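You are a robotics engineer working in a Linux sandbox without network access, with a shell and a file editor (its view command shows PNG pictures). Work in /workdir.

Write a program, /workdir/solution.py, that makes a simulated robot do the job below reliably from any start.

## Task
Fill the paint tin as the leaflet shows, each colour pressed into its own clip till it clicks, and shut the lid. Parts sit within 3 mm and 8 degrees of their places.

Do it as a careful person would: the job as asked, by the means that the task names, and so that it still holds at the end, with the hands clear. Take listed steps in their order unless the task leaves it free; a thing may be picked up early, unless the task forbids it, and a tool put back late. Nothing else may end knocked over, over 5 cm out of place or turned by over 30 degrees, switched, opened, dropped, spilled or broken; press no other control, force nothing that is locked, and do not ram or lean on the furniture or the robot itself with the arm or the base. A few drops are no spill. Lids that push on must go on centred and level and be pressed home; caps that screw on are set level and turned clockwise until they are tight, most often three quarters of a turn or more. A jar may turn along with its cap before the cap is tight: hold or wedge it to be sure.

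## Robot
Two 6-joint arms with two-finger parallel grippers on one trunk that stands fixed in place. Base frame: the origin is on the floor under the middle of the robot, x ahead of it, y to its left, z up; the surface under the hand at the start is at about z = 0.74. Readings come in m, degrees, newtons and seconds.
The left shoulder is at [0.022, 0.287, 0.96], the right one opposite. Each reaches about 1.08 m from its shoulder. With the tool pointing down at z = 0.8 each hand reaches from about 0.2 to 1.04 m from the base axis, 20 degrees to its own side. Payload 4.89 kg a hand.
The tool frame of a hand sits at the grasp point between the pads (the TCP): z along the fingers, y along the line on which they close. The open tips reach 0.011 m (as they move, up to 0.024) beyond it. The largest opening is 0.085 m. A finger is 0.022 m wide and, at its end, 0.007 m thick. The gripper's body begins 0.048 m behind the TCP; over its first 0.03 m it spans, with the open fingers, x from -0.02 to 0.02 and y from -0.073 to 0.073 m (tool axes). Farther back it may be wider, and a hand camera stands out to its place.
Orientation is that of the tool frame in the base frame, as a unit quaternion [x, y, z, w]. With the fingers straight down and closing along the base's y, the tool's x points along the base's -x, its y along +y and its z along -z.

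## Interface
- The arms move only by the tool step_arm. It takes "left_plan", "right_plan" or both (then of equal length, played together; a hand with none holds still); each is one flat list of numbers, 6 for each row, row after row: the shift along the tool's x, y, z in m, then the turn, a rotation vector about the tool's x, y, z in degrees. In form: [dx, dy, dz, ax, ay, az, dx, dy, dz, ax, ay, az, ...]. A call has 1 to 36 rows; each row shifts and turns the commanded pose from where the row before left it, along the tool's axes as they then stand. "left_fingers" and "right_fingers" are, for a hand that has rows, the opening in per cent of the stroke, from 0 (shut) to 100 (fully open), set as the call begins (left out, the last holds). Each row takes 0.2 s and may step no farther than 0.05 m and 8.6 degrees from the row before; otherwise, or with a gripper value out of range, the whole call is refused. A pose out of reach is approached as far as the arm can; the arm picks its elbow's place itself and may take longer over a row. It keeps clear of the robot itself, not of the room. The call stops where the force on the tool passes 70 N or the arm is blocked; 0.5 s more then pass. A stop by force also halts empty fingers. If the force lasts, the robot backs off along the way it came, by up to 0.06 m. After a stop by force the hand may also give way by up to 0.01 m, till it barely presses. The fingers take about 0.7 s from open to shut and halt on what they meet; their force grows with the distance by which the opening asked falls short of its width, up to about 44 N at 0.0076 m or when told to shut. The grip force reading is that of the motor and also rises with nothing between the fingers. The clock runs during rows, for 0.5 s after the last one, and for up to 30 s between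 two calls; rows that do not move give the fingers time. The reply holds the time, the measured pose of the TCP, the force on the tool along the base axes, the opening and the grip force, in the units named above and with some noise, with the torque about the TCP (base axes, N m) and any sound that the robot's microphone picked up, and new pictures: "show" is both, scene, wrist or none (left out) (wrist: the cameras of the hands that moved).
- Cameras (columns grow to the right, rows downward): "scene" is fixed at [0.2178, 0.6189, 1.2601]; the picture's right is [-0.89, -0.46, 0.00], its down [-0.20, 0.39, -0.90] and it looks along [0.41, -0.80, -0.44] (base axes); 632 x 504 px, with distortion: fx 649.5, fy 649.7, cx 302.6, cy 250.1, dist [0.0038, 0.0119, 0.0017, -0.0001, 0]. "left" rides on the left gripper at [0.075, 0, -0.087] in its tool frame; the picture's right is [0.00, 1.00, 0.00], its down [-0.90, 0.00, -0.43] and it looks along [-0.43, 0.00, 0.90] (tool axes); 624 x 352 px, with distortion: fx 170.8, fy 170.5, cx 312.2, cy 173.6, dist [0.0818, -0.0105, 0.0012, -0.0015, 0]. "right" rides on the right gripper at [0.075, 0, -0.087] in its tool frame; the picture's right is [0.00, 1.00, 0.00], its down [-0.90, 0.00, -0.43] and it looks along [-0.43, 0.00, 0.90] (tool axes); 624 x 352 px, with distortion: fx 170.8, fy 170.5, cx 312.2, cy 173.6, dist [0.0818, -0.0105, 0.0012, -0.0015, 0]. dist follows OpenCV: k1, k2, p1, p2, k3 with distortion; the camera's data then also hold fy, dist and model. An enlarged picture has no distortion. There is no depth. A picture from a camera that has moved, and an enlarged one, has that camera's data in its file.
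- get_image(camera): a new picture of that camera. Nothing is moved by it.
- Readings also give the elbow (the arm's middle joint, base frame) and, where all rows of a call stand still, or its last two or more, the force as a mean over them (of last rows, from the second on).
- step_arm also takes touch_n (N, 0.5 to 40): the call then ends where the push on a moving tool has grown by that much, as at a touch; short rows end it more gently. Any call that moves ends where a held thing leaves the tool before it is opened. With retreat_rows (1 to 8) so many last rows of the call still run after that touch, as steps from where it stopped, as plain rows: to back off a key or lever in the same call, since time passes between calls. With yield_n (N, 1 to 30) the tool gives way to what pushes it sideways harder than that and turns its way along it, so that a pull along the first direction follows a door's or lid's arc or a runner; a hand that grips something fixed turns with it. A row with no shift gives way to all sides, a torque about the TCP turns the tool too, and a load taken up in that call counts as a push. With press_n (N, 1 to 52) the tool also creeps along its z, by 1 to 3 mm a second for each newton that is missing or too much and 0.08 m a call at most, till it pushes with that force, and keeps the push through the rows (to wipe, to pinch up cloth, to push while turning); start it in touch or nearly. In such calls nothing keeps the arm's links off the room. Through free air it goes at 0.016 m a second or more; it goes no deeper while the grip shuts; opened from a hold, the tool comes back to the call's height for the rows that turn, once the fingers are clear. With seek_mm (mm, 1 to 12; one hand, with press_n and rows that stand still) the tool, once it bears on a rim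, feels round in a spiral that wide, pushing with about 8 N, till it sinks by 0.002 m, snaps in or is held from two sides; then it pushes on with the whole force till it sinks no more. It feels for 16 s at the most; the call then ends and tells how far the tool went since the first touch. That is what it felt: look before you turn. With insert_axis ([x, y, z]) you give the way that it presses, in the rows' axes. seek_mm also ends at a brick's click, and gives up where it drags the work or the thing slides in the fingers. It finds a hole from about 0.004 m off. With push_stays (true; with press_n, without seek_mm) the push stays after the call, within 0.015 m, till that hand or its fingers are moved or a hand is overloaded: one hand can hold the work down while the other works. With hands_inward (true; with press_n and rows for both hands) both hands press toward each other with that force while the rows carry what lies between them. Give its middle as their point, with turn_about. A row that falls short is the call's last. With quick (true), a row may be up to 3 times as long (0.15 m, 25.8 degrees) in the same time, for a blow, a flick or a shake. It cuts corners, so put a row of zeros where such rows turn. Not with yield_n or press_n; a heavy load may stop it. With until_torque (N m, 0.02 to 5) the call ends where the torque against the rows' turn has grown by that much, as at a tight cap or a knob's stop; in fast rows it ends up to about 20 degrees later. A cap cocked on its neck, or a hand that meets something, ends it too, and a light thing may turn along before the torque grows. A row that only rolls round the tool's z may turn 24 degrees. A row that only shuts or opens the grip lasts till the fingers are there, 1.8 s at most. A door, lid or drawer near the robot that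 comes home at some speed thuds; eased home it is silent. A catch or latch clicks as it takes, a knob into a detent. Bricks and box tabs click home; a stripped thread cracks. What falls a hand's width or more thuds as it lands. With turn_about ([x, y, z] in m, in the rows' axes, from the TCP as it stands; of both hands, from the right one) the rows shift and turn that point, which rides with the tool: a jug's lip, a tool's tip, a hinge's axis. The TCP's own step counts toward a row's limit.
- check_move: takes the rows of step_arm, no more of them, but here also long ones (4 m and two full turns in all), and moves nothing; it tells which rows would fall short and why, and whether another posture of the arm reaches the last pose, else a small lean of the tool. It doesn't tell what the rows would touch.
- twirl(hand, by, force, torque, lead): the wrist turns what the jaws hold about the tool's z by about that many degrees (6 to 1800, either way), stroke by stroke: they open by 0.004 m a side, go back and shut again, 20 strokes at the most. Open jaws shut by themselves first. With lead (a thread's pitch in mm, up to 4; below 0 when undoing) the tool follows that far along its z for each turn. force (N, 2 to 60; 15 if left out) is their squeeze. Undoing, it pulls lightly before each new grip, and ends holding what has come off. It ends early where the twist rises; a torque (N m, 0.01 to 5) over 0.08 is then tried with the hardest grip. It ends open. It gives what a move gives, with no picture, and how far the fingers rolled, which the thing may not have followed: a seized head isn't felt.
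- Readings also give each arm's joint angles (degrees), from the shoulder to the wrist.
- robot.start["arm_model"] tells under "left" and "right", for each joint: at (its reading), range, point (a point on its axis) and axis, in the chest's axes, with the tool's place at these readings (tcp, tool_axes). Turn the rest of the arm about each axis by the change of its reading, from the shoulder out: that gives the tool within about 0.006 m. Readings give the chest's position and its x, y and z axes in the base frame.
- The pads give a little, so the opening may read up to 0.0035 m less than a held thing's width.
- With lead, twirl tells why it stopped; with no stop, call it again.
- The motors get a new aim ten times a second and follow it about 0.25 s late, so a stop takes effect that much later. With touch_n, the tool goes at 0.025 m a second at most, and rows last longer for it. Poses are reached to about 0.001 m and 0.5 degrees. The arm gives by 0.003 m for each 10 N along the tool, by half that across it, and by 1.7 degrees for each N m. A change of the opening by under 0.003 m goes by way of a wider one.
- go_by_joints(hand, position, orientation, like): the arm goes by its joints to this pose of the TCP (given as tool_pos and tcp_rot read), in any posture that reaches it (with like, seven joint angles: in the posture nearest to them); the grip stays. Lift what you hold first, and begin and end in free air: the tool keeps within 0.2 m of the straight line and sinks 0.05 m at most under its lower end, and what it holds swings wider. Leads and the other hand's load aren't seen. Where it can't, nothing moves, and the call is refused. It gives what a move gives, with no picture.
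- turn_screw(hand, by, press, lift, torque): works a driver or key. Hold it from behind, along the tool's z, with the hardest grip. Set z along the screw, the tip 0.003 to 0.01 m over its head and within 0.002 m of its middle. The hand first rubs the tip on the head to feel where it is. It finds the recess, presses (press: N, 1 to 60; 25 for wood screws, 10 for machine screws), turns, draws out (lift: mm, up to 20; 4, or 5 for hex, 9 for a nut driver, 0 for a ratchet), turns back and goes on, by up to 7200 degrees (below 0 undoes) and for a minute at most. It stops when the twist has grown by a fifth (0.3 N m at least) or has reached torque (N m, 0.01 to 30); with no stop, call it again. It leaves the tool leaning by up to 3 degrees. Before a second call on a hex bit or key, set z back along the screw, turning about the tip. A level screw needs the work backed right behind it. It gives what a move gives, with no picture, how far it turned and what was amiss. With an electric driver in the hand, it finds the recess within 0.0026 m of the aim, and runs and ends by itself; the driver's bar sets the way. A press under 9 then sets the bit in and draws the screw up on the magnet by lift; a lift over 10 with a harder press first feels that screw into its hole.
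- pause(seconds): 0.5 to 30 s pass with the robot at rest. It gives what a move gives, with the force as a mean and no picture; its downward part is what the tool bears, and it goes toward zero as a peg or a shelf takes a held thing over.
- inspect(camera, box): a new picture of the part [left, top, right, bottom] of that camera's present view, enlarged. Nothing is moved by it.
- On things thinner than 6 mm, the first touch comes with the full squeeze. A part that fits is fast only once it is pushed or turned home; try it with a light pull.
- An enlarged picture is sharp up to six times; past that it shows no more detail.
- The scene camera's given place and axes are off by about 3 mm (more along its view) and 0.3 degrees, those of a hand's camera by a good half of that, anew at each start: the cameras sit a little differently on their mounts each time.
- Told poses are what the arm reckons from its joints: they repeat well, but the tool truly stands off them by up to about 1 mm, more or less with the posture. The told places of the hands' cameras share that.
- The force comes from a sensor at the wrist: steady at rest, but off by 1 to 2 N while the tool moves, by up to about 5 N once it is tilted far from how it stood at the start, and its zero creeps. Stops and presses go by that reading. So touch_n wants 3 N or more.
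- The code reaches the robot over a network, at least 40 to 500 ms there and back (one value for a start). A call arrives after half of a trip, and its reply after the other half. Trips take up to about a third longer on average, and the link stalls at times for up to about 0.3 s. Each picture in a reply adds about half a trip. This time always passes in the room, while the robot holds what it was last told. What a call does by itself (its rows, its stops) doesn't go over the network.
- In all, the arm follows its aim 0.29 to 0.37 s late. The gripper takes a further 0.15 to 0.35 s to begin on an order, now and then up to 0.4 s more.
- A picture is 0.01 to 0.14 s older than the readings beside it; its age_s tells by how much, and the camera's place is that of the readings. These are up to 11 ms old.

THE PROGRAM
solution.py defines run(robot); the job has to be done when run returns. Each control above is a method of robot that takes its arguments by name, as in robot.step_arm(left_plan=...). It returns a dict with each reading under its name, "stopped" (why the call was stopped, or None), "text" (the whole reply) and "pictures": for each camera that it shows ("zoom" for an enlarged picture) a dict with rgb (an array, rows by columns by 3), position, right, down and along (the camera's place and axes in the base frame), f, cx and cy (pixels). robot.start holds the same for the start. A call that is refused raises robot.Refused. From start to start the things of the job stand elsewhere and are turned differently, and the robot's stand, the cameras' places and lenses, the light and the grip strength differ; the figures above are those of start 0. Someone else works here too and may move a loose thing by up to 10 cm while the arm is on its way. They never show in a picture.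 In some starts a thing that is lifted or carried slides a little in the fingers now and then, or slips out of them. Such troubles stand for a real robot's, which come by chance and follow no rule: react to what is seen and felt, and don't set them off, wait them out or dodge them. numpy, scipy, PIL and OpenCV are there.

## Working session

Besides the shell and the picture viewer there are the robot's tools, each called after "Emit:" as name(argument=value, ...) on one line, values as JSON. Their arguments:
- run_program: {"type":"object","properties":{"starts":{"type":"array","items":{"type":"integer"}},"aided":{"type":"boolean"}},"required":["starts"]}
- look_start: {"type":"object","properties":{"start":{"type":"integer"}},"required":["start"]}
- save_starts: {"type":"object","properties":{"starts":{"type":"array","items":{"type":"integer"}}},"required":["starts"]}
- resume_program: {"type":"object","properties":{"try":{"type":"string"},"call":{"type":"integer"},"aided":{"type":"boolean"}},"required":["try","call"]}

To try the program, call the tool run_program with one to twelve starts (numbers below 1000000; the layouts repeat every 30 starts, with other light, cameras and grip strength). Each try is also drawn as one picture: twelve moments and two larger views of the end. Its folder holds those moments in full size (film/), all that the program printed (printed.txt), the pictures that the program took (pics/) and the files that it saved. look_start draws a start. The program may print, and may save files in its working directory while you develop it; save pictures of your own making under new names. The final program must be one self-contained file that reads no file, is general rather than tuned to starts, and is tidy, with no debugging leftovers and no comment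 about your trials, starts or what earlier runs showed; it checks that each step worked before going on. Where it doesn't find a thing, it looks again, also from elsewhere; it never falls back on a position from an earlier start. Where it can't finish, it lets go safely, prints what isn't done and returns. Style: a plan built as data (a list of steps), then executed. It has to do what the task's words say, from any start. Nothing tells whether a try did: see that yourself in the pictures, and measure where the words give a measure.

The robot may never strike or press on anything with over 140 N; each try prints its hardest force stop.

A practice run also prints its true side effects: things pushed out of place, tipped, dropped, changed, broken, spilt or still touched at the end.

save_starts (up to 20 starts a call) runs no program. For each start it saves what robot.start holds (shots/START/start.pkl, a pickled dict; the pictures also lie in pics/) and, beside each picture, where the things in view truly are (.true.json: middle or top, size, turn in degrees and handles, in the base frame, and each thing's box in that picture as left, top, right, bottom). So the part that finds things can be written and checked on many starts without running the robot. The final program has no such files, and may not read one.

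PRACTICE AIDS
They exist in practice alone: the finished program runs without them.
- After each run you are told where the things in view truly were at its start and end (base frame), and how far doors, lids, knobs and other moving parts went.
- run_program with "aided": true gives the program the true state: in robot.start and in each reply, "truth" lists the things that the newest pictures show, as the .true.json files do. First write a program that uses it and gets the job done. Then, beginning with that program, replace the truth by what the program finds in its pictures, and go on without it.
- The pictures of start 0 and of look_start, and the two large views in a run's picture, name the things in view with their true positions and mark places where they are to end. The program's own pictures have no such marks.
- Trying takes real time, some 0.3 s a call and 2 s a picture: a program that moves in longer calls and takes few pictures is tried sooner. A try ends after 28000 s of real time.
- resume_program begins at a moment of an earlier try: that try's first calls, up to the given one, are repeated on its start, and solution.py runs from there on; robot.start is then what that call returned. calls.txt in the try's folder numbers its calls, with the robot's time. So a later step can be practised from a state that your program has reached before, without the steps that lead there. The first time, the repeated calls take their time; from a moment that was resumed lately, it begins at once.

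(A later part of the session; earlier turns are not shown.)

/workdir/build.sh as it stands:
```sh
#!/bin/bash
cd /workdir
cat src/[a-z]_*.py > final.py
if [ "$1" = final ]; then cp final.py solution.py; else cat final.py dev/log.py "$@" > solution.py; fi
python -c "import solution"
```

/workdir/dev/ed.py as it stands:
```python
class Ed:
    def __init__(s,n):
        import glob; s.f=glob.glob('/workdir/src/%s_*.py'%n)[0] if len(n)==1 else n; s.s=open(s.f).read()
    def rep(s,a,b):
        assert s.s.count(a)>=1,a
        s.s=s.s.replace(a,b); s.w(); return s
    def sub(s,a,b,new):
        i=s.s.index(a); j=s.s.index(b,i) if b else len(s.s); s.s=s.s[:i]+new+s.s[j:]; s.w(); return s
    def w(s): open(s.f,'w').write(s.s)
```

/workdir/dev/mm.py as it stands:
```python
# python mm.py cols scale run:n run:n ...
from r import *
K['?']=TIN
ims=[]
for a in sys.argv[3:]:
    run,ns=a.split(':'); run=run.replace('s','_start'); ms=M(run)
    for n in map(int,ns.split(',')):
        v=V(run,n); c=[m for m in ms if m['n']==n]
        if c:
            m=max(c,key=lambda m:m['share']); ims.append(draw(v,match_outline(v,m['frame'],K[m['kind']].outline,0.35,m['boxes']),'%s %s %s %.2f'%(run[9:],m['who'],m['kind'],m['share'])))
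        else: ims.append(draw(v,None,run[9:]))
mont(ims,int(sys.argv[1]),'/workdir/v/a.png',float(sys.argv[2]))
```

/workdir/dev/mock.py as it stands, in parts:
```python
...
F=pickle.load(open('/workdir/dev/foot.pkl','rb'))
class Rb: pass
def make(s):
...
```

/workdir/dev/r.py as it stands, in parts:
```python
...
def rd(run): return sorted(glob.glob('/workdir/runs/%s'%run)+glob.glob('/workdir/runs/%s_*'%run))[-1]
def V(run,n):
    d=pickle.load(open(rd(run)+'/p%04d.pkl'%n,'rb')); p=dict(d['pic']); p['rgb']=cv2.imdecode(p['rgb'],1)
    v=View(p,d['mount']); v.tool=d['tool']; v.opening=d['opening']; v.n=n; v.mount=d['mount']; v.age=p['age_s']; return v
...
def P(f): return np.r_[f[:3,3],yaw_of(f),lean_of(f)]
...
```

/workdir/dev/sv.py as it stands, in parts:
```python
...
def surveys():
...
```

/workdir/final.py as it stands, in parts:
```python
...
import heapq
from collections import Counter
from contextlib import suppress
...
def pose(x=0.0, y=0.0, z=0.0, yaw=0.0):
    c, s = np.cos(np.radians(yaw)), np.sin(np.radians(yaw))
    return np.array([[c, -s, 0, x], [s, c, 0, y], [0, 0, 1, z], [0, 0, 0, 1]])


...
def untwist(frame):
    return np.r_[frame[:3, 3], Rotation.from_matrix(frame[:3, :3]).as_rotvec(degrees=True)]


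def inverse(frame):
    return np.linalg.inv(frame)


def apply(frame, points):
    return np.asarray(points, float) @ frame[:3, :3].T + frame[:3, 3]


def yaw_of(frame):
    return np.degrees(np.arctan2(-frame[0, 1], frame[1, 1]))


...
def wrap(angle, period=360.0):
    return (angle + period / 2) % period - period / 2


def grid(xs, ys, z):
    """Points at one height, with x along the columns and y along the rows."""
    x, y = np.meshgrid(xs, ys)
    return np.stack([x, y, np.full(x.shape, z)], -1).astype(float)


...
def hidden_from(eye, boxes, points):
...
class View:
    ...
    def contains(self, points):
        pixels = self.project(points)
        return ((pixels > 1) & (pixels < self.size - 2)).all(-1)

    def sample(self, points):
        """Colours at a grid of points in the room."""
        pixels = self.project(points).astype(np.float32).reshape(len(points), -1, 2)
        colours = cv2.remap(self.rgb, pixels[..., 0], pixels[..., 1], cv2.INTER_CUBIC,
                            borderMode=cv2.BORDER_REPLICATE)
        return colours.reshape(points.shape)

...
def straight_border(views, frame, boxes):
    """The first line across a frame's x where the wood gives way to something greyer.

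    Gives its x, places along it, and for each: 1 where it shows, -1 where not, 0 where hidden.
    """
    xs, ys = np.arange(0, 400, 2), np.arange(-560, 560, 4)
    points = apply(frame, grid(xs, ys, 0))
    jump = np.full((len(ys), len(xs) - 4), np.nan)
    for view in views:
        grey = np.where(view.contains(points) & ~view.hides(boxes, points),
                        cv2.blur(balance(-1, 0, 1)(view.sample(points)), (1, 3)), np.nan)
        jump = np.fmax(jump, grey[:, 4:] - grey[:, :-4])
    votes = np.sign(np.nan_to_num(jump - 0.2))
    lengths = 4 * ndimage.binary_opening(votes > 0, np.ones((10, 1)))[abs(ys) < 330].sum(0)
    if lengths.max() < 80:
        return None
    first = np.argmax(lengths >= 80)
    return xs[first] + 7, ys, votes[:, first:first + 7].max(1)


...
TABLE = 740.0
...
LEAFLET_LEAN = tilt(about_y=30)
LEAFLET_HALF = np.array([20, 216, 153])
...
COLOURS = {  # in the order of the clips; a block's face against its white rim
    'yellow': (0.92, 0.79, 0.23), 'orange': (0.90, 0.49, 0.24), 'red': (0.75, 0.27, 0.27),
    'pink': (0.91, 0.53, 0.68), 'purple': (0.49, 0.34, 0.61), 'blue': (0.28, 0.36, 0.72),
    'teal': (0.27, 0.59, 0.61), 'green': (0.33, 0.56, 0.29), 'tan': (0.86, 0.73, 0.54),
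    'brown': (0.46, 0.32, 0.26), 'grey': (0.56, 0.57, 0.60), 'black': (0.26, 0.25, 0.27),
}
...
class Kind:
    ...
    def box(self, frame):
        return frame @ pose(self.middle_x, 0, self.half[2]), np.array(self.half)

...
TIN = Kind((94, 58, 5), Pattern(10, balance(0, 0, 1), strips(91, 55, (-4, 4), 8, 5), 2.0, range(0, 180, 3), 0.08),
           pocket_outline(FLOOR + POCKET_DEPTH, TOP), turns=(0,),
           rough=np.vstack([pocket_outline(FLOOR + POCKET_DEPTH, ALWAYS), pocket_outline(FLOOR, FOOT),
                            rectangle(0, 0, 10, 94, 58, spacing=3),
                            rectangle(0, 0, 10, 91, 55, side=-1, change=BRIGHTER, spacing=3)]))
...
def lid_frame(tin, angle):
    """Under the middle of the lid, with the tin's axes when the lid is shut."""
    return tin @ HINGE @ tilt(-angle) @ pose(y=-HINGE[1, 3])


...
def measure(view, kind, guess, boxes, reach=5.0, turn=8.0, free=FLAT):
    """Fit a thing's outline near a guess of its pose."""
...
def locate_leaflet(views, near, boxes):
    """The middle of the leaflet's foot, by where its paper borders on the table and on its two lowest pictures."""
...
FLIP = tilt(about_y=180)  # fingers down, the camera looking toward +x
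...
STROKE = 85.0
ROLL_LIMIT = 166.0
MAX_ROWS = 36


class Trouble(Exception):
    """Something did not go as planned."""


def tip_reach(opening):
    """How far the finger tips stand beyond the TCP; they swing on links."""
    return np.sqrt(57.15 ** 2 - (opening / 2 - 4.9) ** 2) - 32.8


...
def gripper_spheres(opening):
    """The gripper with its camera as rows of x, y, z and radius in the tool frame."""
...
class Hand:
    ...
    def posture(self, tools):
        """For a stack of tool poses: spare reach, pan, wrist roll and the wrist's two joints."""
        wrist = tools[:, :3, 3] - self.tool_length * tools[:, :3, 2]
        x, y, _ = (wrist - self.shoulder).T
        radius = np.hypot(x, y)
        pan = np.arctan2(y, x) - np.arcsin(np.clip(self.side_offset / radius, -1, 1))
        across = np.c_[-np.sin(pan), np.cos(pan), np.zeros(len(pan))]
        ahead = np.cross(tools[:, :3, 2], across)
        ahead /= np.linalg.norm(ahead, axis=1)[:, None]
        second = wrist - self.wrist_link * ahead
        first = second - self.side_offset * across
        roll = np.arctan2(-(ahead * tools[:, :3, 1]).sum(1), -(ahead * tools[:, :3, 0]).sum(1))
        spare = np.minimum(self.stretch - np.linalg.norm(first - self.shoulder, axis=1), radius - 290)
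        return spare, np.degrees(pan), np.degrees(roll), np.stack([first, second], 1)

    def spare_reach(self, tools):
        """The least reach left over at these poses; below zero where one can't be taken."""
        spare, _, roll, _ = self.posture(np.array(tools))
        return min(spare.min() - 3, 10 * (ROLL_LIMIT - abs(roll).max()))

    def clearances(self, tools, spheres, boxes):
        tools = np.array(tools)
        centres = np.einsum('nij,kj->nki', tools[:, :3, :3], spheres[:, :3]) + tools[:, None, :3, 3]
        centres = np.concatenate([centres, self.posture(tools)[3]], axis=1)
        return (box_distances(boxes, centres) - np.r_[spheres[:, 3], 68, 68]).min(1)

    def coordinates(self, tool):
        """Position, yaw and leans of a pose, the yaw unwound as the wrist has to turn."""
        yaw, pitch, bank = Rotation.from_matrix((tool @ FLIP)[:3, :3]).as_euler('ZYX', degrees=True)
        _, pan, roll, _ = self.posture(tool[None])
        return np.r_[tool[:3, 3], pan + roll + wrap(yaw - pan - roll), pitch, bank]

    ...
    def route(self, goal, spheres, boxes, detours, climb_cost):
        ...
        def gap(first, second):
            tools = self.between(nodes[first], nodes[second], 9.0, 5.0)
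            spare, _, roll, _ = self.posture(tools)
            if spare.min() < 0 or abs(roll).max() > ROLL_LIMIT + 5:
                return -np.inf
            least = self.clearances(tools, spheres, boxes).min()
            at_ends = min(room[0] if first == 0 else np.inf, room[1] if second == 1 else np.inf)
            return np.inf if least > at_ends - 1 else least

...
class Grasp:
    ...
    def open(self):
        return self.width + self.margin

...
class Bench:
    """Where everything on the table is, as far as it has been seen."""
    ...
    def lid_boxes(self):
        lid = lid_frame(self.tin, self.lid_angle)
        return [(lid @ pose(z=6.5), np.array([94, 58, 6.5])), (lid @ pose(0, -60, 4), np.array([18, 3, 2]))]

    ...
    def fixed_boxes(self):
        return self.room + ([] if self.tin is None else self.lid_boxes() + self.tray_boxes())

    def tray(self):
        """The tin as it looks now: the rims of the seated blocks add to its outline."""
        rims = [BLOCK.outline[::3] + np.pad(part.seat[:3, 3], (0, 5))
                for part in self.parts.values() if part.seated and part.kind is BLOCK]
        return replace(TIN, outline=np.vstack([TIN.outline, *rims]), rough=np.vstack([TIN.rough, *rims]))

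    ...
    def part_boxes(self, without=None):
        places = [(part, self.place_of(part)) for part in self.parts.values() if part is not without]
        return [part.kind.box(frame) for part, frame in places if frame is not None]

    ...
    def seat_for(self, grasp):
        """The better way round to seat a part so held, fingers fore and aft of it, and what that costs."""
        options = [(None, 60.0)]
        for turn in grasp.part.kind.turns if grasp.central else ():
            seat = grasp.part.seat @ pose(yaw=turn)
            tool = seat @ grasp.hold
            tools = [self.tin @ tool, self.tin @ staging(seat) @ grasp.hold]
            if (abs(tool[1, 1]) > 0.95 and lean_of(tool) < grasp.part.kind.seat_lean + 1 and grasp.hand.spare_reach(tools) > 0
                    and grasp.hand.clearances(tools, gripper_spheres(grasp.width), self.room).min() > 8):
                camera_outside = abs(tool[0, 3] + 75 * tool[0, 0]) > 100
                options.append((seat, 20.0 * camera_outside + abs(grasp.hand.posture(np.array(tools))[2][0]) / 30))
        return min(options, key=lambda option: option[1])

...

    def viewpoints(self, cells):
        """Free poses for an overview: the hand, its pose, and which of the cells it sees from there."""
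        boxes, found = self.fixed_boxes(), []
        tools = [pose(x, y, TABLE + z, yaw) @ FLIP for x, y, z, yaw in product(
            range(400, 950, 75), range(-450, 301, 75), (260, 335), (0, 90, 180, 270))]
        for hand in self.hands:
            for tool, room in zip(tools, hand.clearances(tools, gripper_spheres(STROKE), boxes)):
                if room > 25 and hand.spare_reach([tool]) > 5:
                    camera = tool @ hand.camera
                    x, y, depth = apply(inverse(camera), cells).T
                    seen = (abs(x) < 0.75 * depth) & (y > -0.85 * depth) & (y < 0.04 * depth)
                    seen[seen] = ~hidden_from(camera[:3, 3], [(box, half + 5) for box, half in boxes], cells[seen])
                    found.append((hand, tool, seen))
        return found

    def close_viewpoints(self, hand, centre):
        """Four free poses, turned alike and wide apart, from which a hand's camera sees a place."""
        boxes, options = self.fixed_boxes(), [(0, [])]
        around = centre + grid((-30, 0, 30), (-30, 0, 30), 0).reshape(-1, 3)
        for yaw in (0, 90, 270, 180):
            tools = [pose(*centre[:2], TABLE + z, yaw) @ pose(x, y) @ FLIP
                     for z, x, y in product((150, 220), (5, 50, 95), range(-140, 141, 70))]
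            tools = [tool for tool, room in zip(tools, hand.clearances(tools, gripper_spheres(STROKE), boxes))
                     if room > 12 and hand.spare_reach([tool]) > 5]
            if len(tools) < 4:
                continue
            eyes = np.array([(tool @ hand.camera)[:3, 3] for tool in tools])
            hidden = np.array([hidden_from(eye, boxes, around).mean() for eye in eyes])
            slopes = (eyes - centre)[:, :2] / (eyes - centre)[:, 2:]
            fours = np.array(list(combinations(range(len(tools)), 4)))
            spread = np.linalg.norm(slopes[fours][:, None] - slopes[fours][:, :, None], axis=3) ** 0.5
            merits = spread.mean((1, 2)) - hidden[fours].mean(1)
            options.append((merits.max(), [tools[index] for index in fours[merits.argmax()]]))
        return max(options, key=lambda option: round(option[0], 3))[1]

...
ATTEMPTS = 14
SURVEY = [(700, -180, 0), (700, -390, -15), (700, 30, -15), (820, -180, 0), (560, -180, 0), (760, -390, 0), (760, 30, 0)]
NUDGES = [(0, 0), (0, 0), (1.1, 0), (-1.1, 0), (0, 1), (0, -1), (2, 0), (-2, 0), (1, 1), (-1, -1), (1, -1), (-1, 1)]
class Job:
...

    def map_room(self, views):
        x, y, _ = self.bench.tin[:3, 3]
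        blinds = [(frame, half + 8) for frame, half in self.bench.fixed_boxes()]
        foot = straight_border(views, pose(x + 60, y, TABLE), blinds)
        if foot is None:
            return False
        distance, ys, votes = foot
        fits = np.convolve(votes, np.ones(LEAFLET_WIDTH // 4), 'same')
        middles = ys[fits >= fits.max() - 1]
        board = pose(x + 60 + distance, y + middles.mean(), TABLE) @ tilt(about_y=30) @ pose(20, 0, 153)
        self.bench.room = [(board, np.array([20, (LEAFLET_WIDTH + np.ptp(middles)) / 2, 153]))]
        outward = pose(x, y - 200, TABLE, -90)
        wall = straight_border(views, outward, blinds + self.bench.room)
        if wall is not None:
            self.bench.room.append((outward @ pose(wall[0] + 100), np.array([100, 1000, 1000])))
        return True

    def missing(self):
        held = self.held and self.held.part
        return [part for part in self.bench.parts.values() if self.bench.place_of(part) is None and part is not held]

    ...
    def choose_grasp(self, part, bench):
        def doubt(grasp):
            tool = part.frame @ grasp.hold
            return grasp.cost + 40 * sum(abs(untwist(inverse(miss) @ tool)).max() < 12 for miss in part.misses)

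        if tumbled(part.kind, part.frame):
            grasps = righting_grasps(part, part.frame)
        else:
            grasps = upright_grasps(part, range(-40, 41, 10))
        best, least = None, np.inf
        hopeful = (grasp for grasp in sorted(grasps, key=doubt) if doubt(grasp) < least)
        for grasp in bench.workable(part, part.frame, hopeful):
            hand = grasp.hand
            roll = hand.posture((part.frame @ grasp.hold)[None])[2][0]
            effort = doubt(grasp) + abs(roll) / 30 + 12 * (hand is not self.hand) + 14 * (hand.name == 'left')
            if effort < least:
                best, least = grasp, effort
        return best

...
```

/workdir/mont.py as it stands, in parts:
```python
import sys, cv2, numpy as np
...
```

```bash
cd /workdir/dev && cat > /tmp/e.py <<'E'
from ed import Ed
d=Ed('d')
d.rep('''class Trouble(Exception):''','''Posture = namedtuple('Posture', 'spare radius pan roll joints')


class Trouble(Exception):''')
d.rep("MAX_ROWS = 36\n\n\nPosture","MAX_ROWS = 36\n\nPosture")
d.rep('''"""For a stack of tool poses: spare reach, pan, wrist roll and the wrist's two joints."""''','''"""For a stack of tool poses: spare reach, the wrist's distance and bearing, its roll and its two joints."""
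        tools = np.asarray(tools)''')
d.rep('''        spare = np.minimum(self.stretch - np.linalg.norm(first - self.shoulder, axis=1), radius - 290)
        return spare, np.degrees(pan), np.degrees(roll), np.stack([first, second], 1)''','''        spare = self.stretch - np.linalg.norm(first - self.shoulder, axis=1)
        return Posture(spare, radius, np.degrees(pan), np.degrees(roll), np.stack([first, second], 1))''')
d.rep('''        spare, _, roll, _ = self.posture(np.array(tools))
        return min(spare.min() - 3, 10 * (ROLL_LIMIT - abs(roll).max()))''','''        arm = self.posture(tools)
        return min(arm.spare.min() - 3, arm.radius.min() - 293, 10 * (ROLL_LIMIT - abs(arm.roll).max()))''')
d.rep("self.posture(tools)[3]]","self.posture(tools).joints]")
d.rep('''        _, pan, roll, _ = self.posture(tool[None])
        return np.r_[tool[:3, 3], pan + roll + wrap(yaw - pan - roll), pitch, bank]''','''        arm = self.posture([tool])
        return np.r_[tool[:3, 3], arm.pan + arm.roll + wrap(yaw - arm.pan - arm.roll), pitch, bank]''')
d.rep('''            spare, _, roll, _ = self.posture(tools)
            if spare.min() < 0 or abs(roll).max() > ROLL_LIMIT + 5:''','''            arm = self.posture(tools)
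            if arm.spare.min() < 0 or arm.radius.min() < 220 or abs(arm.roll).max() > ROLL_LIMIT + 5:''')
e=Ed('e')
e.rep("abs(grasp.hand.posture(np.array(tools))[2][0])","abs(grasp.hand.posture(tools).roll[0])")
e.sub("    def viewpoints(self, cells):","            if len(tools) < 4:",'''    def roomy(self, hand, tools, margin):
        """Of poses to look from, those in reach and well clear, also of what may stand in line with the leaflet."""
        boxes = self.fixed_boxes() + [(frame, half * [1, 5, 1]) for frame, half in self.room]
        return [tool for tool, room in zip(tools, hand.clearances(tools, gripper_spheres(STROKE), boxes))
                if room > margin and hand.spare_reach([tool]) > 5]

    def viewpoints(self, cells):
        """Free poses for an overview: the hand, its pose, and which of the cells it sees from there."""
        blinds, found = [(frame, half + 5) for frame, half in self.fixed_boxes()], []
        tools = [pose(x, y, TABLE + z, yaw) @ FLIP for x, y, z, yaw in product(
            range(400, 950, 75), range(-450, 301, 75), (260, 335), (0, 90, 180, 270))]
        for hand in self.hands:
            for tool in self.roomy(hand, tools, 25):
                camera = tool @ hand.camera
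                x, y, depth = apply(inverse(camera), cells).T
                seen = (abs(x) < 0.75 * depth) & (y > -0.85 * depth) & (y < 0.04 * depth)
                seen[seen] = ~hidden_from(camera[:3, 3], blinds, cells[seen])
                found.append((hand, tool, seen))
        return found

    def close_viewpoints(self, hand, centre):
        """Four free poses, turned alike and wide apart, from which a hand's camera sees a place."""
        boxes, options = self.fixed_boxes(), [(0, [])]
        around = centre + grid((-30, 0, 30), (-30, 0, 30), 0).reshape(-1, 3)
        for yaw in (0, 90, 270, 180):
            tools = self.roomy(hand, [pose(*centre[:2], TABLE + z, yaw) @ pose(x, y) @ FLIP
                                      for z, x, y in product((150, 220), (5, 50, 95), range(-140, 141, 70))], 12)
''')
f=Ed('f')
f.rep("hand.posture((part.frame @ grasp.hold)[None])[2][0]","hand.posture([part.frame @ grasp.hold]).roll[0]")
f.sub("    def map_room(self, views):","    def missing(self):",'''    def map_room(self, views):
        bench = self.bench
        x, y, _ = bench.tin[:3, 3]
        blinds = [(frame, half + 6) for frame, half in (bench.lid_boxes()[0], TIN.box(bench.tin))]
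        foot, score = locate_leaflet(views, pose(x + 260, y, TABLE), blinds)
        if score < 0.55:
            return False
        bench.room = [(foot @ LEAFLET_LEAN @ pose(*LEAFLET_HALF * [1, 0, 1]), LEAFLET_HALF)]
        outward = pose(x, y - 200, TABLE, -90)
        wall = straight_border(views, outward, blinds + bench.room)
        if wall is not None:
            bench.room.append((outward @ pose(wall + 100), np.array([100, 1000, 1000])))
        return True

''')
f.rep("SURVEY = [(700, -180, 0), (700, -390, -15), (700, 30, -15), (820, -180, 0), (560, -180, 0), (760, -390, 0), (760, 30, 0)]",
'''SURVEY = [(700, -180, 0), (700, -390, -15), (700, 30, -15), (800, -180, -15),  # x, y and lean of the hand
          (780, -390, -15), (760, 30, -15), (560, -180, 0), (560, -390, 0), (560, 30, 0)]''')
a=Ed('a')
a.sub('''    """The first line across a frame's x''',"    xs, ys = np.arange(0, 400, 2)",'''    """How far along a frame's x the wood first gives way to something greyer in a straight line, if it does."""
''')
a.rep("np.arange(-560, 560, 4)","np.arange(-328, 330, 4)")
a.sub("    votes = np.sign(",None,'''    lines = np.flatnonzero(ndimage.binary_opening(jump > 0.2, np.ones((10, 1))).sum(0) >= 20)
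    return xs[lines[0]] + 7 if len(lines) else None
''')
a.rep("from collections import Counter","from collections import Counter, namedtuple")
E
PYTHONPATH=. python /tmp/e.py && ../build.sh && cat > t23.py <<'E'
from sv import *
from mock import F,Rb
for run,s,tin,views in surveys():
    rb=Rb(); rb.start=pickle.load(open(f'/workdir/shots/{s}/start.pkl','rb')); job=Job(rb); job.bench.tin=tin
    ok=job.map_room(views); room=job.bench.room
    print('%-14s'%run[:14],ok,[round(f[1,3]+100) for f,h in room[1:]],round(F[s][3]),end=' | ')
E
python t23.py
```

```text
012_start52    True [-599] -596 | 013_start0     True [-595] -596 | 014_start0     True [-595] -596 | 016_start12    True [-597] -590 | 016_start13    True [-596] -594 | 016_start17    True [-647] -646 | 016_start22    True [-595] -596 | 017_start33    True [-598] -596 | 017_start35    True [-696] -694 | 017_start37    True [-646] -646 | 017_start39    True [-597] -596 | 017_start44    False [] -596 | 017_start53    True [-598] -594 | 018_start4     True [-647] -644 | 019_start14    False [] -596 | 019_start5     True [-697] -694 | 019_start9     True [-596] -596 | 020_start10    True [-599] -596 | 020_start11    True [-598] -596 | 020_start15    True [-597] -596 | 020_start6     True [-597] -594 | 021_start15    True [-597] -596 | 022_start63    True [-597] -596 | 022_start69    True [-598] -596 | 022_start74    False [] -596 | 022_start76    True [-698] -700 | 022_start78    True [-598] -594 | 022_start79    True [-697] -698 | 022_start80    True [-596] -594 | 022_start81    True [-597] -596 | 022_start85    True [-648] -648 | 022_start87    True [-596] -598 | 022_start88    True [-602] -594 | 
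```

```bash
cd /workdir && awk '$1>=135 && $1<=260' runs/022_start69*/log.txt | grep -v "   free\|colour" | sed -E 's/ +/ /g' | cut -c1-190 | head -75
```

```text
 137 261.0 step_arm stopped: 14 (right hand): TOUCH as was asked; the commanded pose now lies on the row's line, as far along as the tool [] [ 721.6 -393.4 769.9] [0.3, 0.0, 1.8] 0.0189
 139 264.6 secure_clips cpu 26
 139 264.6 pick ('blue', 'right', 30, 'lean 0', True, 5, None) cpu 26
 142 271.4 measure confirm block q [1. 1.] [ 725.43 -400.24 740. -152.22 0. ] d [-0.27 0.41 0. 0. 0. 0.04]
 146 277.3 measure check_hold block q [1. 1.] [ 725.45 -400.52 740. -152.61 0.08] d [ 0.12 -0.23 -0. -0. -0. -0.27]
 146 277.3 measure check_hold block q [1. 1.] [ 725.41 -400.54 740.07 -152.62 0.08] d [ 0.16 -0.23 0.07 -0. 0. -0.27]
 146 277.3 measure check_hold block q [1. 1.] [ 725.41 -400.54 740.07 -152.62 0.08] d [ 0.16 -0.23 2.07 0. -0. -0.27]
 146 277.3 measure check_hold block q [1. 1.] [ 725.41 -400.54 740.07 -152.62 0.08] d [ 0.16 -0.23 4.07 -0. -0. -0.27]
 146 277.3 measure check_hold block q [1. 1.] [ 725.41 -400.54 740.07 -152.62 0.08] d [ 0.16 -0.23 -1.93 -0. -0. -0.27]
 147 280.3 opening 30.0
 147 280.3 insert cpu 27
 150 291.0 measure check_tin tin q [0.89 0.77] [ 751.85 -154.85 740. 158.31 0. ] d [ 0.01 0.01 0. 0. 0. -0.06]
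 151 291.0 measure check_hold block q [1. 1.] [ 712.79 -150.47 771.8 -21.45 0.18] d [-0.04 0.02 0. -0. 0. 0.06]
 151 291.0 measure check_hold block q [1. 1.] [ 712.93 -150.53 772.02 -21.46 0.18] d [ 0.11 0.02 0.23 0. -0. 0.05]
 151 291.0 measure check_hold block q [1. 1.] [ 712.93 -150.53 772.02 -21.46 0.18] d [ 0.11 0.02 2.23 -0. 0. 0.05]
 151 291.0 measure check_hold block q [1. 1.] [ 712.93 -150.53 772.02 -21.46 0.18] d [ 0.11 0.02 4.23 -0. -0. 0.05]
 151 291.0 measure check_hold block q [1. 1.] [ 712.93 -150.53 772.02 -21.46 0.18] d [ 0.11 0.02 -1.77 0. -0. 0.05]
 152 294.3 press_home cpu 28
 153 295.3 step_arm stopped: 1 (right hand): the held thing left the tool; the commanded pose is now the measured one [] [ 705.3 -166.9 792.7] [-0.5, 0.0, 0.2] 0.0181
 153 295.3 TROUBLE press_home stopped in row 1 (right hand): the held thing left the tool
 153 295.3 recover cpu 28
 155 298.8 find_again blue cpu 28
 155 298.8 look_closely blue cpu 28
 164 315.0 fallen [158, 160, 162, 164] score 0.95 [ 705.66 -169.01 754.14] tilt 8
 164 315.0 pick ('blue', 'right', np.float64(31.45448267190433), 'lean 7', False, 152, 'rest 1') cpu 55
 171 356.1 TROUBLE pick the fingers did not close on it
 171 356.1 recover cpu 55
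 171 356.1 find_again blue cpu 55
 171 356.1 look_closely blue cpu 55
 180 370.9 fallen [174, 176, 178, 180] score 0.99 [ 695.6 -174.33 754.1 ] tilt 4
 180 370.9 pick ('blue', 'right', np.float64(19.000000000000004), 'lean 4', False, 389, 'rest 1') cpu 93
 184 409.2 step_arm stopped: 7 (right hand): TOUCH as was asked; the commanded pose now lies on the row's line, as far along as the tool g [] [ 696.7 -177.7 782.5] [-1.1, 0.0, 1.4] 0.0248
 186 412.3 TROUBLE pick the fingers did not close on it
 186 412.3 recover cpu 93
 186 412.3 find_again blue cpu 93
 186 412.3 look_closely blue cpu 93
 195 427.5 fallen [189, 191, 193, 195] score 0.97 [ 695.8 -174.01 753.83] tilt 5
 195 427.5 pick ('blue', 'right', np.float64(19.000000000000004), 'lean 5', False, 404, 'rest 1') cpu 136
 200 473.4 step_arm stopped: 7 (right hand): TOUCH as was asked; the commanded pose now lies on the row's line, as far along as the tool g [] [ 698.5 -173.2 783.3] [-1.5, 0.5, 0.6] 0.0251
 202 476.4 TROUBLE pick the fingers did not close on it
 202 476.4 recover cpu 136
 202 476.4 find_again blue cpu 136
 202 476.4 look_closely blue cpu 136
 212 498.9 fallen [206, 208, 210, 212] score 0.98 [ 695.78 -173.97 754.19] tilt 5
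 212 498.9 pick ('blue', 'right', np.float64(34.648232278140824), 'lean 10', False, 260, 'rest 1') cpu 164
 217 542.0 step_arm stopped: None ['heard: snap'] [ 692. -164. 782.4] [-0.2, 0.4, 7.3] 0.0
 219 546.1 TROUBLE pick the fingers did not close on it
 219 546.1 recover cpu 164
 219 546.1 find_again blue cpu 164
 219 546.1 look_closely blue cpu 164
 228 565.9 fallen [222, 224, 226, 228] score 0.98 [ 693.88 -176.63 752. ] tilt 4
 228 565.9 pick ('blue', 'right', np.float64(19.000000000000004), 'lean 13', False, 397, 'rest 1') cpu 193
 232 603.1 step_arm stopped: 7 (right hand): TOUCH as was asked; the commanded pose now lies on the row's line, as far along as the tool g [] [ 698.2 -167.5 783.5] [-0.6, -0.3, 0.9] 0.0251
 234 606.2 TROUBLE pick the fingers did not close on it
 234 606.2 recover cpu 193
 234 606.2 find_again blue cpu 193
 234 606.2 look_closely blue cpu 193
 243 621.1 fallen [237, 239, 241, 243] score 0.97 [ 693.91 -176.69 752.55] tilt 4
 243 621.1 pick ('blue', 'right', np.float64(19.000000000000007), 'lean 13', False, 399, 'rest 1') cpu 224
 248 667.2 step_arm stopped: 8 (right hand): TOUCH as was asked; the commanded pose now lies on the row's line, as far along as the tool g [] [ 699.5 -165.7 783.3] [-0.8, 0.4, 1.6] 0.0243
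 250 670.4 TROUBLE pick the fingers did not close on it
 250 670.4 recover cpu 224
 250 670.4 find_again blue cpu 224
 250 670.4 look_closely blue cpu 224
 260 693.1 fallen [254, 256, 258, 260] score 0.99 [ 693.72 -176.48 752.43] tilt 5
 260 693.1 pick ('blue', 'right', np.float64(19.000000000000007), 'lean 5', False, 384, 'rest 1') cpu 261
```

```bash
cd /workdir/dev && grep -c "Posture" ../final.py && python mm.py 3 0.7 022s69:151,160,164,176,180,228 && python - <<'E'
from r import *
tin=pose(751.85,-154.85,740,158.31)
for n in (164,180,195,212,228,243):
    ns,k,a,f,s=pickle.load(open(rd('022_start69')+'/f%04d.pkl'%n,'rb'))
    g=inverse(tin)@f; print(n,P(g),untwist(inverse(pose(38,33,5.5))@g@pose(yaw=180*(abs(yaw_of(g))>90))))
E
```

```text
2
164 [  37.94   29.42    8.35 -178.9     8.29] [-0.06 -3.58  2.85 -7.92 -2.45  1.26]
180 [  45.41   38.8     8.26 -176.67    3.51] [ 7.41  5.8   2.76 -1.   -3.37  3.37]
195 [45.47 38.23  8.    3.04  5.32] [ 7.47  5.23  2.5  -2.91 -4.46  3.15]
212 [  45.48   38.22    8.36 -176.77    5.05] [ 7.48  5.22  2.86 -2.75 -4.24  3.33]
228 [  46.09   41.4     6.17 -175.67    3.73] [ 8.09  8.4   0.67 -2.63 -2.64  4.39]
243 [  46.12   41.44    6.71 -175.67    4.31] [ 8.12  8.44  1.21 -2.76 -3.31  4.41]
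```

View /workdir/v/a.png

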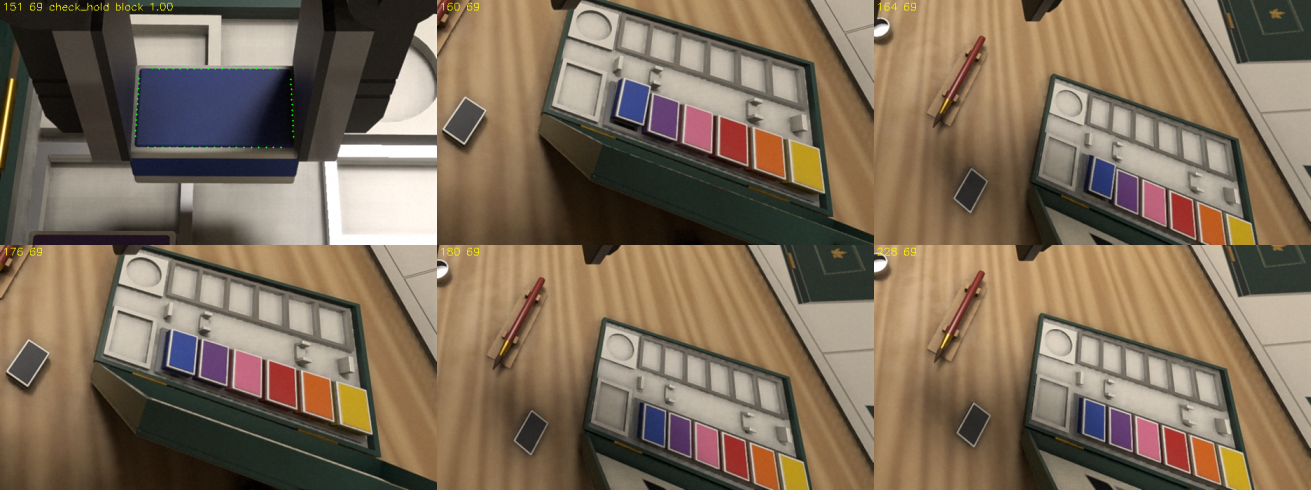

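```bash
cd /workdir/dev && python - <<'E'
from r import *
tin=pose(751.85,-154.85,740,158.31)
b=Bench([]); b.tin=tin
for c in list(COLOURS)[:5]: b.parts[c].seated=True
for n in (158,160,162,164,174,176,178,180,189,195,206,212,222,228,243,260):
    v=V('022_start69',n); s=measure(v,b.tray(),b.tin,b.lid_boxes()+b.part_boxes(),12)
    print(n,np.array(s.shares),P(inverse(tin)@s.frame), 'tool',P(inverse(tin)@v.tool))
    if s.good: b.tin=s.frame
E
sed -n 163,175p ../runs/022_start69*/calls.txt; cat ../runs/022_start69*/printed.txt | head -5; ls ../runs/022_start69*/film ../runs/022_start69*/pics | head -30
```

```text
158 [0.9  0.96] [ 0.28 -0.18  0.    0.09  0.  ] tool [-89.56 -27.55 149.84 -68.44   0.05]
160 [0.95 0.97] [-0.44  0.04  0.   -0.01  0.  ] tool [170.17  75.87 150.04 -68.46   0.05]
162 [0.91 0.95] [ 0.5   0.05  0.   -0.01  0.  ] tool [ -55.58 -111.27  149.87  -67.96    0.16]
164 [0.88 0.89] [-0.28  0.81  0.   -0.04  0.  ] tool [203.53  -7.88 149.96 -67.97   0.16]
174 [0.93 0.94] [8.27 4.03 0.   1.8  0.  ] tool [-90.2  -26.99 150.34 -68.2    0.3 ]
176 [0.95 0.96] [7.45 4.33 0.   1.7  0.  ] tool [169.87  76.95 150.01 -68.23   0.1 ]
178 [0.89 0.96] [8.41 4.36 0.   1.74 0.  ] tool [ -56.72 -110.42  149.87  -68.22    0.07]
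180 [0.91 0.89] [7.67 4.71 0.   1.7  0.  ] tool [202.65  -6.62 149.78 -68.23   0.07]
189 [0.86 0.98] [8.51 4.07 0.   1.79 0.  ] tool [-83.36 -17.48 149.25 -68.11   0.24]
195 [0.91 0.89] [7.65 4.78 0.   1.7  0.  ] tool [210.     2.22 149.8  -68.15   0.16]
206 [0.94 0.99] [8.49 4.2  0.   1.8  0.  ] tool [-83.18 -17.86 149.42 -68.13   0.13]
212 [0.86 0.89] [7.45 4.65 0.   1.7  0.  ] tool [211.16   2.29 149.57 -68.14   0.17]
222 [0.93 0.93] [10.13  6.45  0.    2.87  0.  ] tool [-82.63 -17.86 150.31 -68.4    0.23]
228 [0.9  0.88] [9.83 7.25 0.   2.8  0.  ] tool [210.49   1.59 149.89 -68.4    0.16]
243 [0.94 0.86] [9.43 6.97 0.   2.8  0.  ] tool [211.07   5.02 149.78 -68.34   0.08]
260 [0.9  0.87] [9.41 7.33 0.   2.78 0.  ] tool [211.28   5.59 149.62 -67.97   0.14]
163 315.0 s step_arm
164 315.3 s inspect
165 344.4 s step_arm
166 346.1 s step_arm
167 347.6 s step_arm
168 349.9 s step_arm
169 351.9 s step_arm
170 354.0 s step_arm
171 356.1 s step_arm
172 358.5 s step_arm
173 360.2 s step_arm
174 360.4 s inspect
175 363.7 s step_arm
blue: stopped in row 1 (right hand): the held thing left the tool; trying again
blue: the fingers did not close on it; trying again
blue: the fingers did not close on it; trying again
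blue: the fingers did not close on it; trying again
blue: the fingers did not close on it; trying again
../runs/022_start69/film:
00_0s.png
01_26s.png
02_66s.png
03_116s.png
04_146s.png
05_183s.png
06_231s.png
07_289s.png
08_404s.png
09_597s.png
10_868s.png
11_1052s.png

../runs/022_start69/pics:
000_left.json
000_left.png
000_right.json
000_right.png
000_scene.json
000_scene.png
004_zoom.json
004_zoom.png
006_zoom.json
006_zoom.png
007_zoom.json
007_zoom.png
010_zoom.json
010_zoom.png
013_zoom.json
```

```bash
cd /workdir/dev && cat > t26.py <<'E'
from mock import *
import time
job=make(9); b=job.bench; b.tin=pose(751.85,-154.85,740,158.31)
b.room[0]=(pose(897,-111,740,-2.5)@LEAFLET_LEAN@pose(20,0,153),LEAFLET_HALF)
for c in list(COLOURS)[:5]: b.parts[c].seated=True
p=b.parts['blue']
ns,k,a,f,s=pickle.load(open(rd('022_start69')+'/f0164.pkl','rb'))
p.frame=f
for ang in (112,68):
    b.lid_angle=ang; t=time.process_time()
    g=job.choose_grasp(p,b)
    if g is None: print(None); continue
    tool=f@g.hold; print(g.cost,g.width,g.margin,P(inverse(b.tin)@tool@pose(z=tip_reach(g.width))@FLIP),time.process_time()-t)
    for o in (g.open,g.width):
        print(o,[round(g.hand.clearances([tool],gripper_spheres(o),[x])[0],1) for x in b.fixed_boxes()+b.part_boxes(p)[:5]])
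E
python t26.py | sed 's/np.float64//g'; python mm.py 2 1 022s69:150,174,178,162
```

```text
151.65440455957992 31.45448267190433 10.0 [ 37.96  29.97  17.11 -58.88   7.19] 9.283313697999999
41.45448267190433 [(152.1), (236.6), (9.0), (8.9), (6.2), (84.4), (56.4), (4.5), (21.1), (72.0), (50.0), (28.6), (7.2), (2.2)]
31.45448267190433 [(155.9), (236.6), (10.3), (8.9), (5.2), (87.4), (60.5), (3.7), (17.2), (75.9), (53.8), (32.1), (10.6), (0.1)]
None
```

View /workdir/v/a.png

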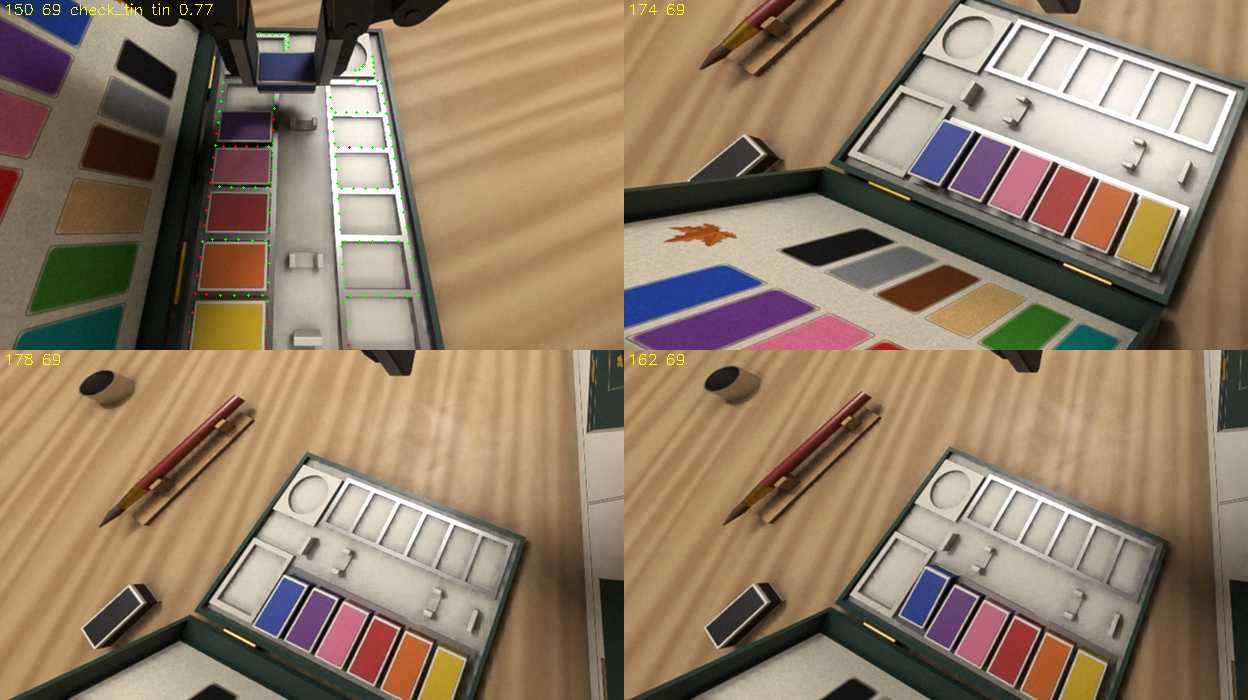

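```bash
cd /workdir/dev && python - <<'E'
from r import *
tin=pose(751.85,-154.85,740,158.31)
vs=[V('022_start69',n) for n in (150,158)]
for ang in (110,112,114):
  out=[]
  for d in range(0,15):
    pts=apply(lid_frame(tin,ang),grid(np.arange(-70,70,0.5),np.arange(-20,40,0.5),d))
    ok=vs[0].contains(pts)&vs[1].contains(pts)
    a,b=[np.log(v.sample(pts).clip(0)+5)[ok] for v in vs]; a-=a.mean(1,keepdims=True); b-=b.mean(1,keepdims=True)
    out.append(np.corrcoef(a.ravel(),b.ravel())[0,1])
  print(ang,np.array(out))
E
grep -n "fit brush" -A 24 ../runs/022_start81*/log.txt | grep -v "  free" | sed -E 's/ +/ /g' | cut -c1-200; for d in ../runs/022* ../runs/017*; do grep "fit brush" -A 60 $d/log.txt | grep -E "check_hold brush" | sed -E 's/ +/ /g; s/.*brush q//; s/\] \[.*\] d/ d/' | tr '\n' '|' | cut -c1-330; echo; done | grep .
```

```text
110 [0.47 0.5  0.53 0.58 0.62 0.66 0.71 0.76 0.81 0.87 0.92 0.96 0.98 0.96 0.93]
112 [0.51 0.55 0.6  0.64 0.69 0.74 0.79 0.84 0.9  0.95 0.98 0.98 0.94 0.89 0.85]
114 [0.57 0.62 0.68 0.72 0.77 0.82 0.87 0.93 0.96 0.97 0.95 0.91 0.86 0.82 0.78]
522: 387 725.1 fit brush cpu 100
523- 387 725.1 pick ('brush', 'right', 9.0, 'lean 0', True, 20, None) cpu 100
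524- 390 732.0 measure confirm brush q [1. 0.94] [ 619.69 -101.31 749.9 -96.31 0. ] d [ 1.47 -0.17 0. 0. 0. 0.09]
525- 394 737.3 measure check_hold brush q [0.67 0.81] [ 619.66 -101.36 749.9 -96.78 0.09] d [ 0.05 -0.02 0. -0. 0. -0.13]
527- 395 739.4 opening 8.7
528- 395 739.4 insert cpu 100
529- 397 744.7 measure check_tin tin q [0.96 0.93] [ 766.66 -114.25 740. 15.57 0. ] d [ 0.04 -0.2 0. 0. 0. -0.01]
530- 398 744.7 measure check_hold brush q [0.33 0.91] [ 737.49 -122.37 772.4 16.16 0.23] d [0.1 0.28 0. 0. 0. 0.51]
532- 398 744.7 measure check_hold brush q [0.67 0.91] [ 733.54 -123.6 776.52 16.03 0.23] d [-4.05 0.17 4.11 0. 0. 0.37]
534- 398 744.7 measure check_hold brush q [0.67 0.91] [ 733.55 -123.6 776.51 16.03 0.23] d [-4.04 0.17 6.11 0. 0. 0.37]
536- 398 744.7 measure check_hold brush q [0.67 0.91] [ 733.54 -123.6 776.52 16.03 0.23] d [-4.04 0.17 8.11 0. 0. 0.37]
538- 398 744.7 measure check_hold brush q [0.67 0.91] [ 733.55 -123.6 776.51 16.03 0.23] d [-4.04 0.17 2.1 0. 0. 0.37]
540- 399 746.8 press_home cpu 101
541- 402 751.5 step_arm stopped: 5 (right hand): TOUCH as was asked; the commanded pose now lies on the row's line, as far along as the tool g [] [ 751.8 -118.6 775.6] [-1.7, 0.8, -0.7] 0.0087
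542- 402 751.5 home False [ 0.28 -0.02 5.25 0.08 -0.44 -0.03]
543- 405 754.4 measure check_tin tin q [0.96 0.99] [ 766.72 -114.21 740. 15.6 0. ] d [0.06 0.02 0. 0. 0. 0.03]
544- 406 754.4 measure check_hold brush q [0.33 0.84] [ 738.4 -122.26 771.44 15.35 0.45] d [ 0.74 -0.05 0. -0. 0. -0.2 ]
546- 406 754.4 measure check_hold brush q [0.67 0.84] [ 739.59 -121.86 770.2 15.46 0.45] d [ 2.01 0.02 -1.24 0. 0. -0.09]
 [1. 1. d [ 1.73 -0.14 0. -0. -0. 0.3 ]| [0.67 0.85 d [ 0.21 -0.17 0. -0. -0. 0.49]| [0.67 0.98 d [ 0.07 0.31 0. -0. 0. -0.36]|
 [1. 0.84 d [ 0.36 0.44 -0. 0. 0. 0.14]| [1. 0.97 d [ 0. -0.15 0. -0. 0. -0.38]|
 [0.67 0.81 d [ 0.17 -0.74 0. -0. -0. -0.12]| [1. 0.91 d [-0.02 0.17 -0. 0. 0. 0.86]|
 [1. 0.66 d [-0.2 -0.15 0. 0. -0. 0.16]| [1. 0.88 d [ 0.03 0.07 0. -0. -0. -0.01]|
 [1. 0.72 d [-0.03 0.23 0. -0. 0. 0.15]| [1. 0.85 d [-0.01 -0.01 -0. -0. 0. -0.08]|
 [0.67 0.81 d [ 0.05 -0.02 0. -0. 0. -0.13]| [0.33 0.91 d [0.1 0.28 0. 0. 0. 0.51]| [0.67 0.91 d [-4.05 0.17 4.11 0. 0. 0.37]| [0.67 0.91 d [-4.04 0.17 6.11 0. 0. 0.37]| [0.67 0.91 d [-4.04 0.17 8.11 0. 0. 0.37]| [0.67 0.91 d [-4.04 0.17 2.1 0. 0. 0.37]| [0.33 0.84 d [ 0.74 -0.05 0. -0. 0. -0.2 ]| [0.67 0.84 d [ 2.01 0.02 -1.24 
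 [1. 0.67 d [-0.06 0.66 0. 0. -0. -0.36]| [1. 0.87 d [-0.05 -0.76 0. -0. 0. 0.6 ]|
 [1. 0.77 d [ 0.26 0.07 0. -0. 0. -0.22]| [1. 0.96 d [-0.13 -0.42 0. 0. -0. 0.27]|
 [0.33 0.91 d [-0.14 -0.22 0. -0. -0. -0.06]| [0.33 0.84 d [-1.56 -0.22 1.4 -0. 0. -0.08]| [0.33 0.84 d [-1.58 -0.22 3.43 -0. -0. -0.08]| [0. 0.82 d [ 2.58 -0.3 6.2 -0. 0. -0.21]| [0.33 0.84 d [-1.59 -0.22 -0.58 -0. -0. -0.08]| [0.67 0.97 d [-0.35 -0.06 -0. 0. 0. 0.06]|
 [0.67 0.94 d [ 0.46 0.41 -0. -0. -0. -0.09]| [0.83 0.48 d [ 0.07 2.91 -0. -0. -0. -1.05]| [0.83 0.69 d [-2.27 2.63 -6.09 -0. 0. -0.47]| [0.83 0.69 d [-2.25 2.62 -4.05 -0. -0. -0.46]| [0.83 0.69 d [-2.48 2.55 -2.64 -0. -0. -0.33]| [0.75 0.72 d [ 1.7 0.22 2.81 -0. -0. 0.26]| [0.75 0.81 d [-0.19 -2.42 0. 0. -0. 0.3 ]|
 [0.67 0.88 d [-0.17 -0.45 0. 0. 0. -0.32]| [0.33 1.  d [ 0.01 0.02 -0. -0. 0. -0.1 ]| [0.67 0.96 d [-1.62 0.02 1.58 0. 0. -0.04]| [0.67 0.96 d [-1.62 0.02 3.59 0. 0. -0.04]| [0.67 0.96 d [-1.6 0.02 5.57 -0. -0. -0.04]| [0.67 0.96 d [-1.6 0.02 -0.43 -0. 0. -0.04]| [1. 0.67 d [-0.27 -0.76 0. -0. 0. 0.85]| [0.6 0.9 d [-0.24 0.56 0
 [1. 0.91 d [ 0.3 -0.25 0. 0. -0. -0.12]| [1. 1. d [ 0.03 0.16 0. -0. 0. 0.2 ]|
 [1. 0.77 d [-0.12 0.06 0. 0. -0. 0.2 ]| [1. 0.98 d [ 0.22 0.02 -0. -0. -0. 0.27]|
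 [0. 0.83 d [ 3.41 0.18 0. -0. 0. 0.31]| [0. 0.87 d [ 2.26 0.23 2.63 -0. -0. 0.26]| [0. 0.84 d [-0.37 0.19 2.82 -0. 0. 0.31]| [0. 0.84 d [-0.28 0.19 4.83 -0. 0. 0.32]| [0. 0.87 d [ 1.68 0.18 -0.12 -0. 0. 0.19]| [0. 0.97 d [ 3.39 -0.2 0. 0. 0. 0.12]| [0.33 1.  d [-2.3 -0.15 2.84 0. 0. 0.08]| [0.33 1.  d [-2.21 -0.15 4.78 0. 0. 0.
 [1. 0.77 d [ 0.2 -1.26 -0. -0. 0. 0.32]| [1. 0.92 d [-0.11 0.29 0. 0. -0. -0.22]|
```

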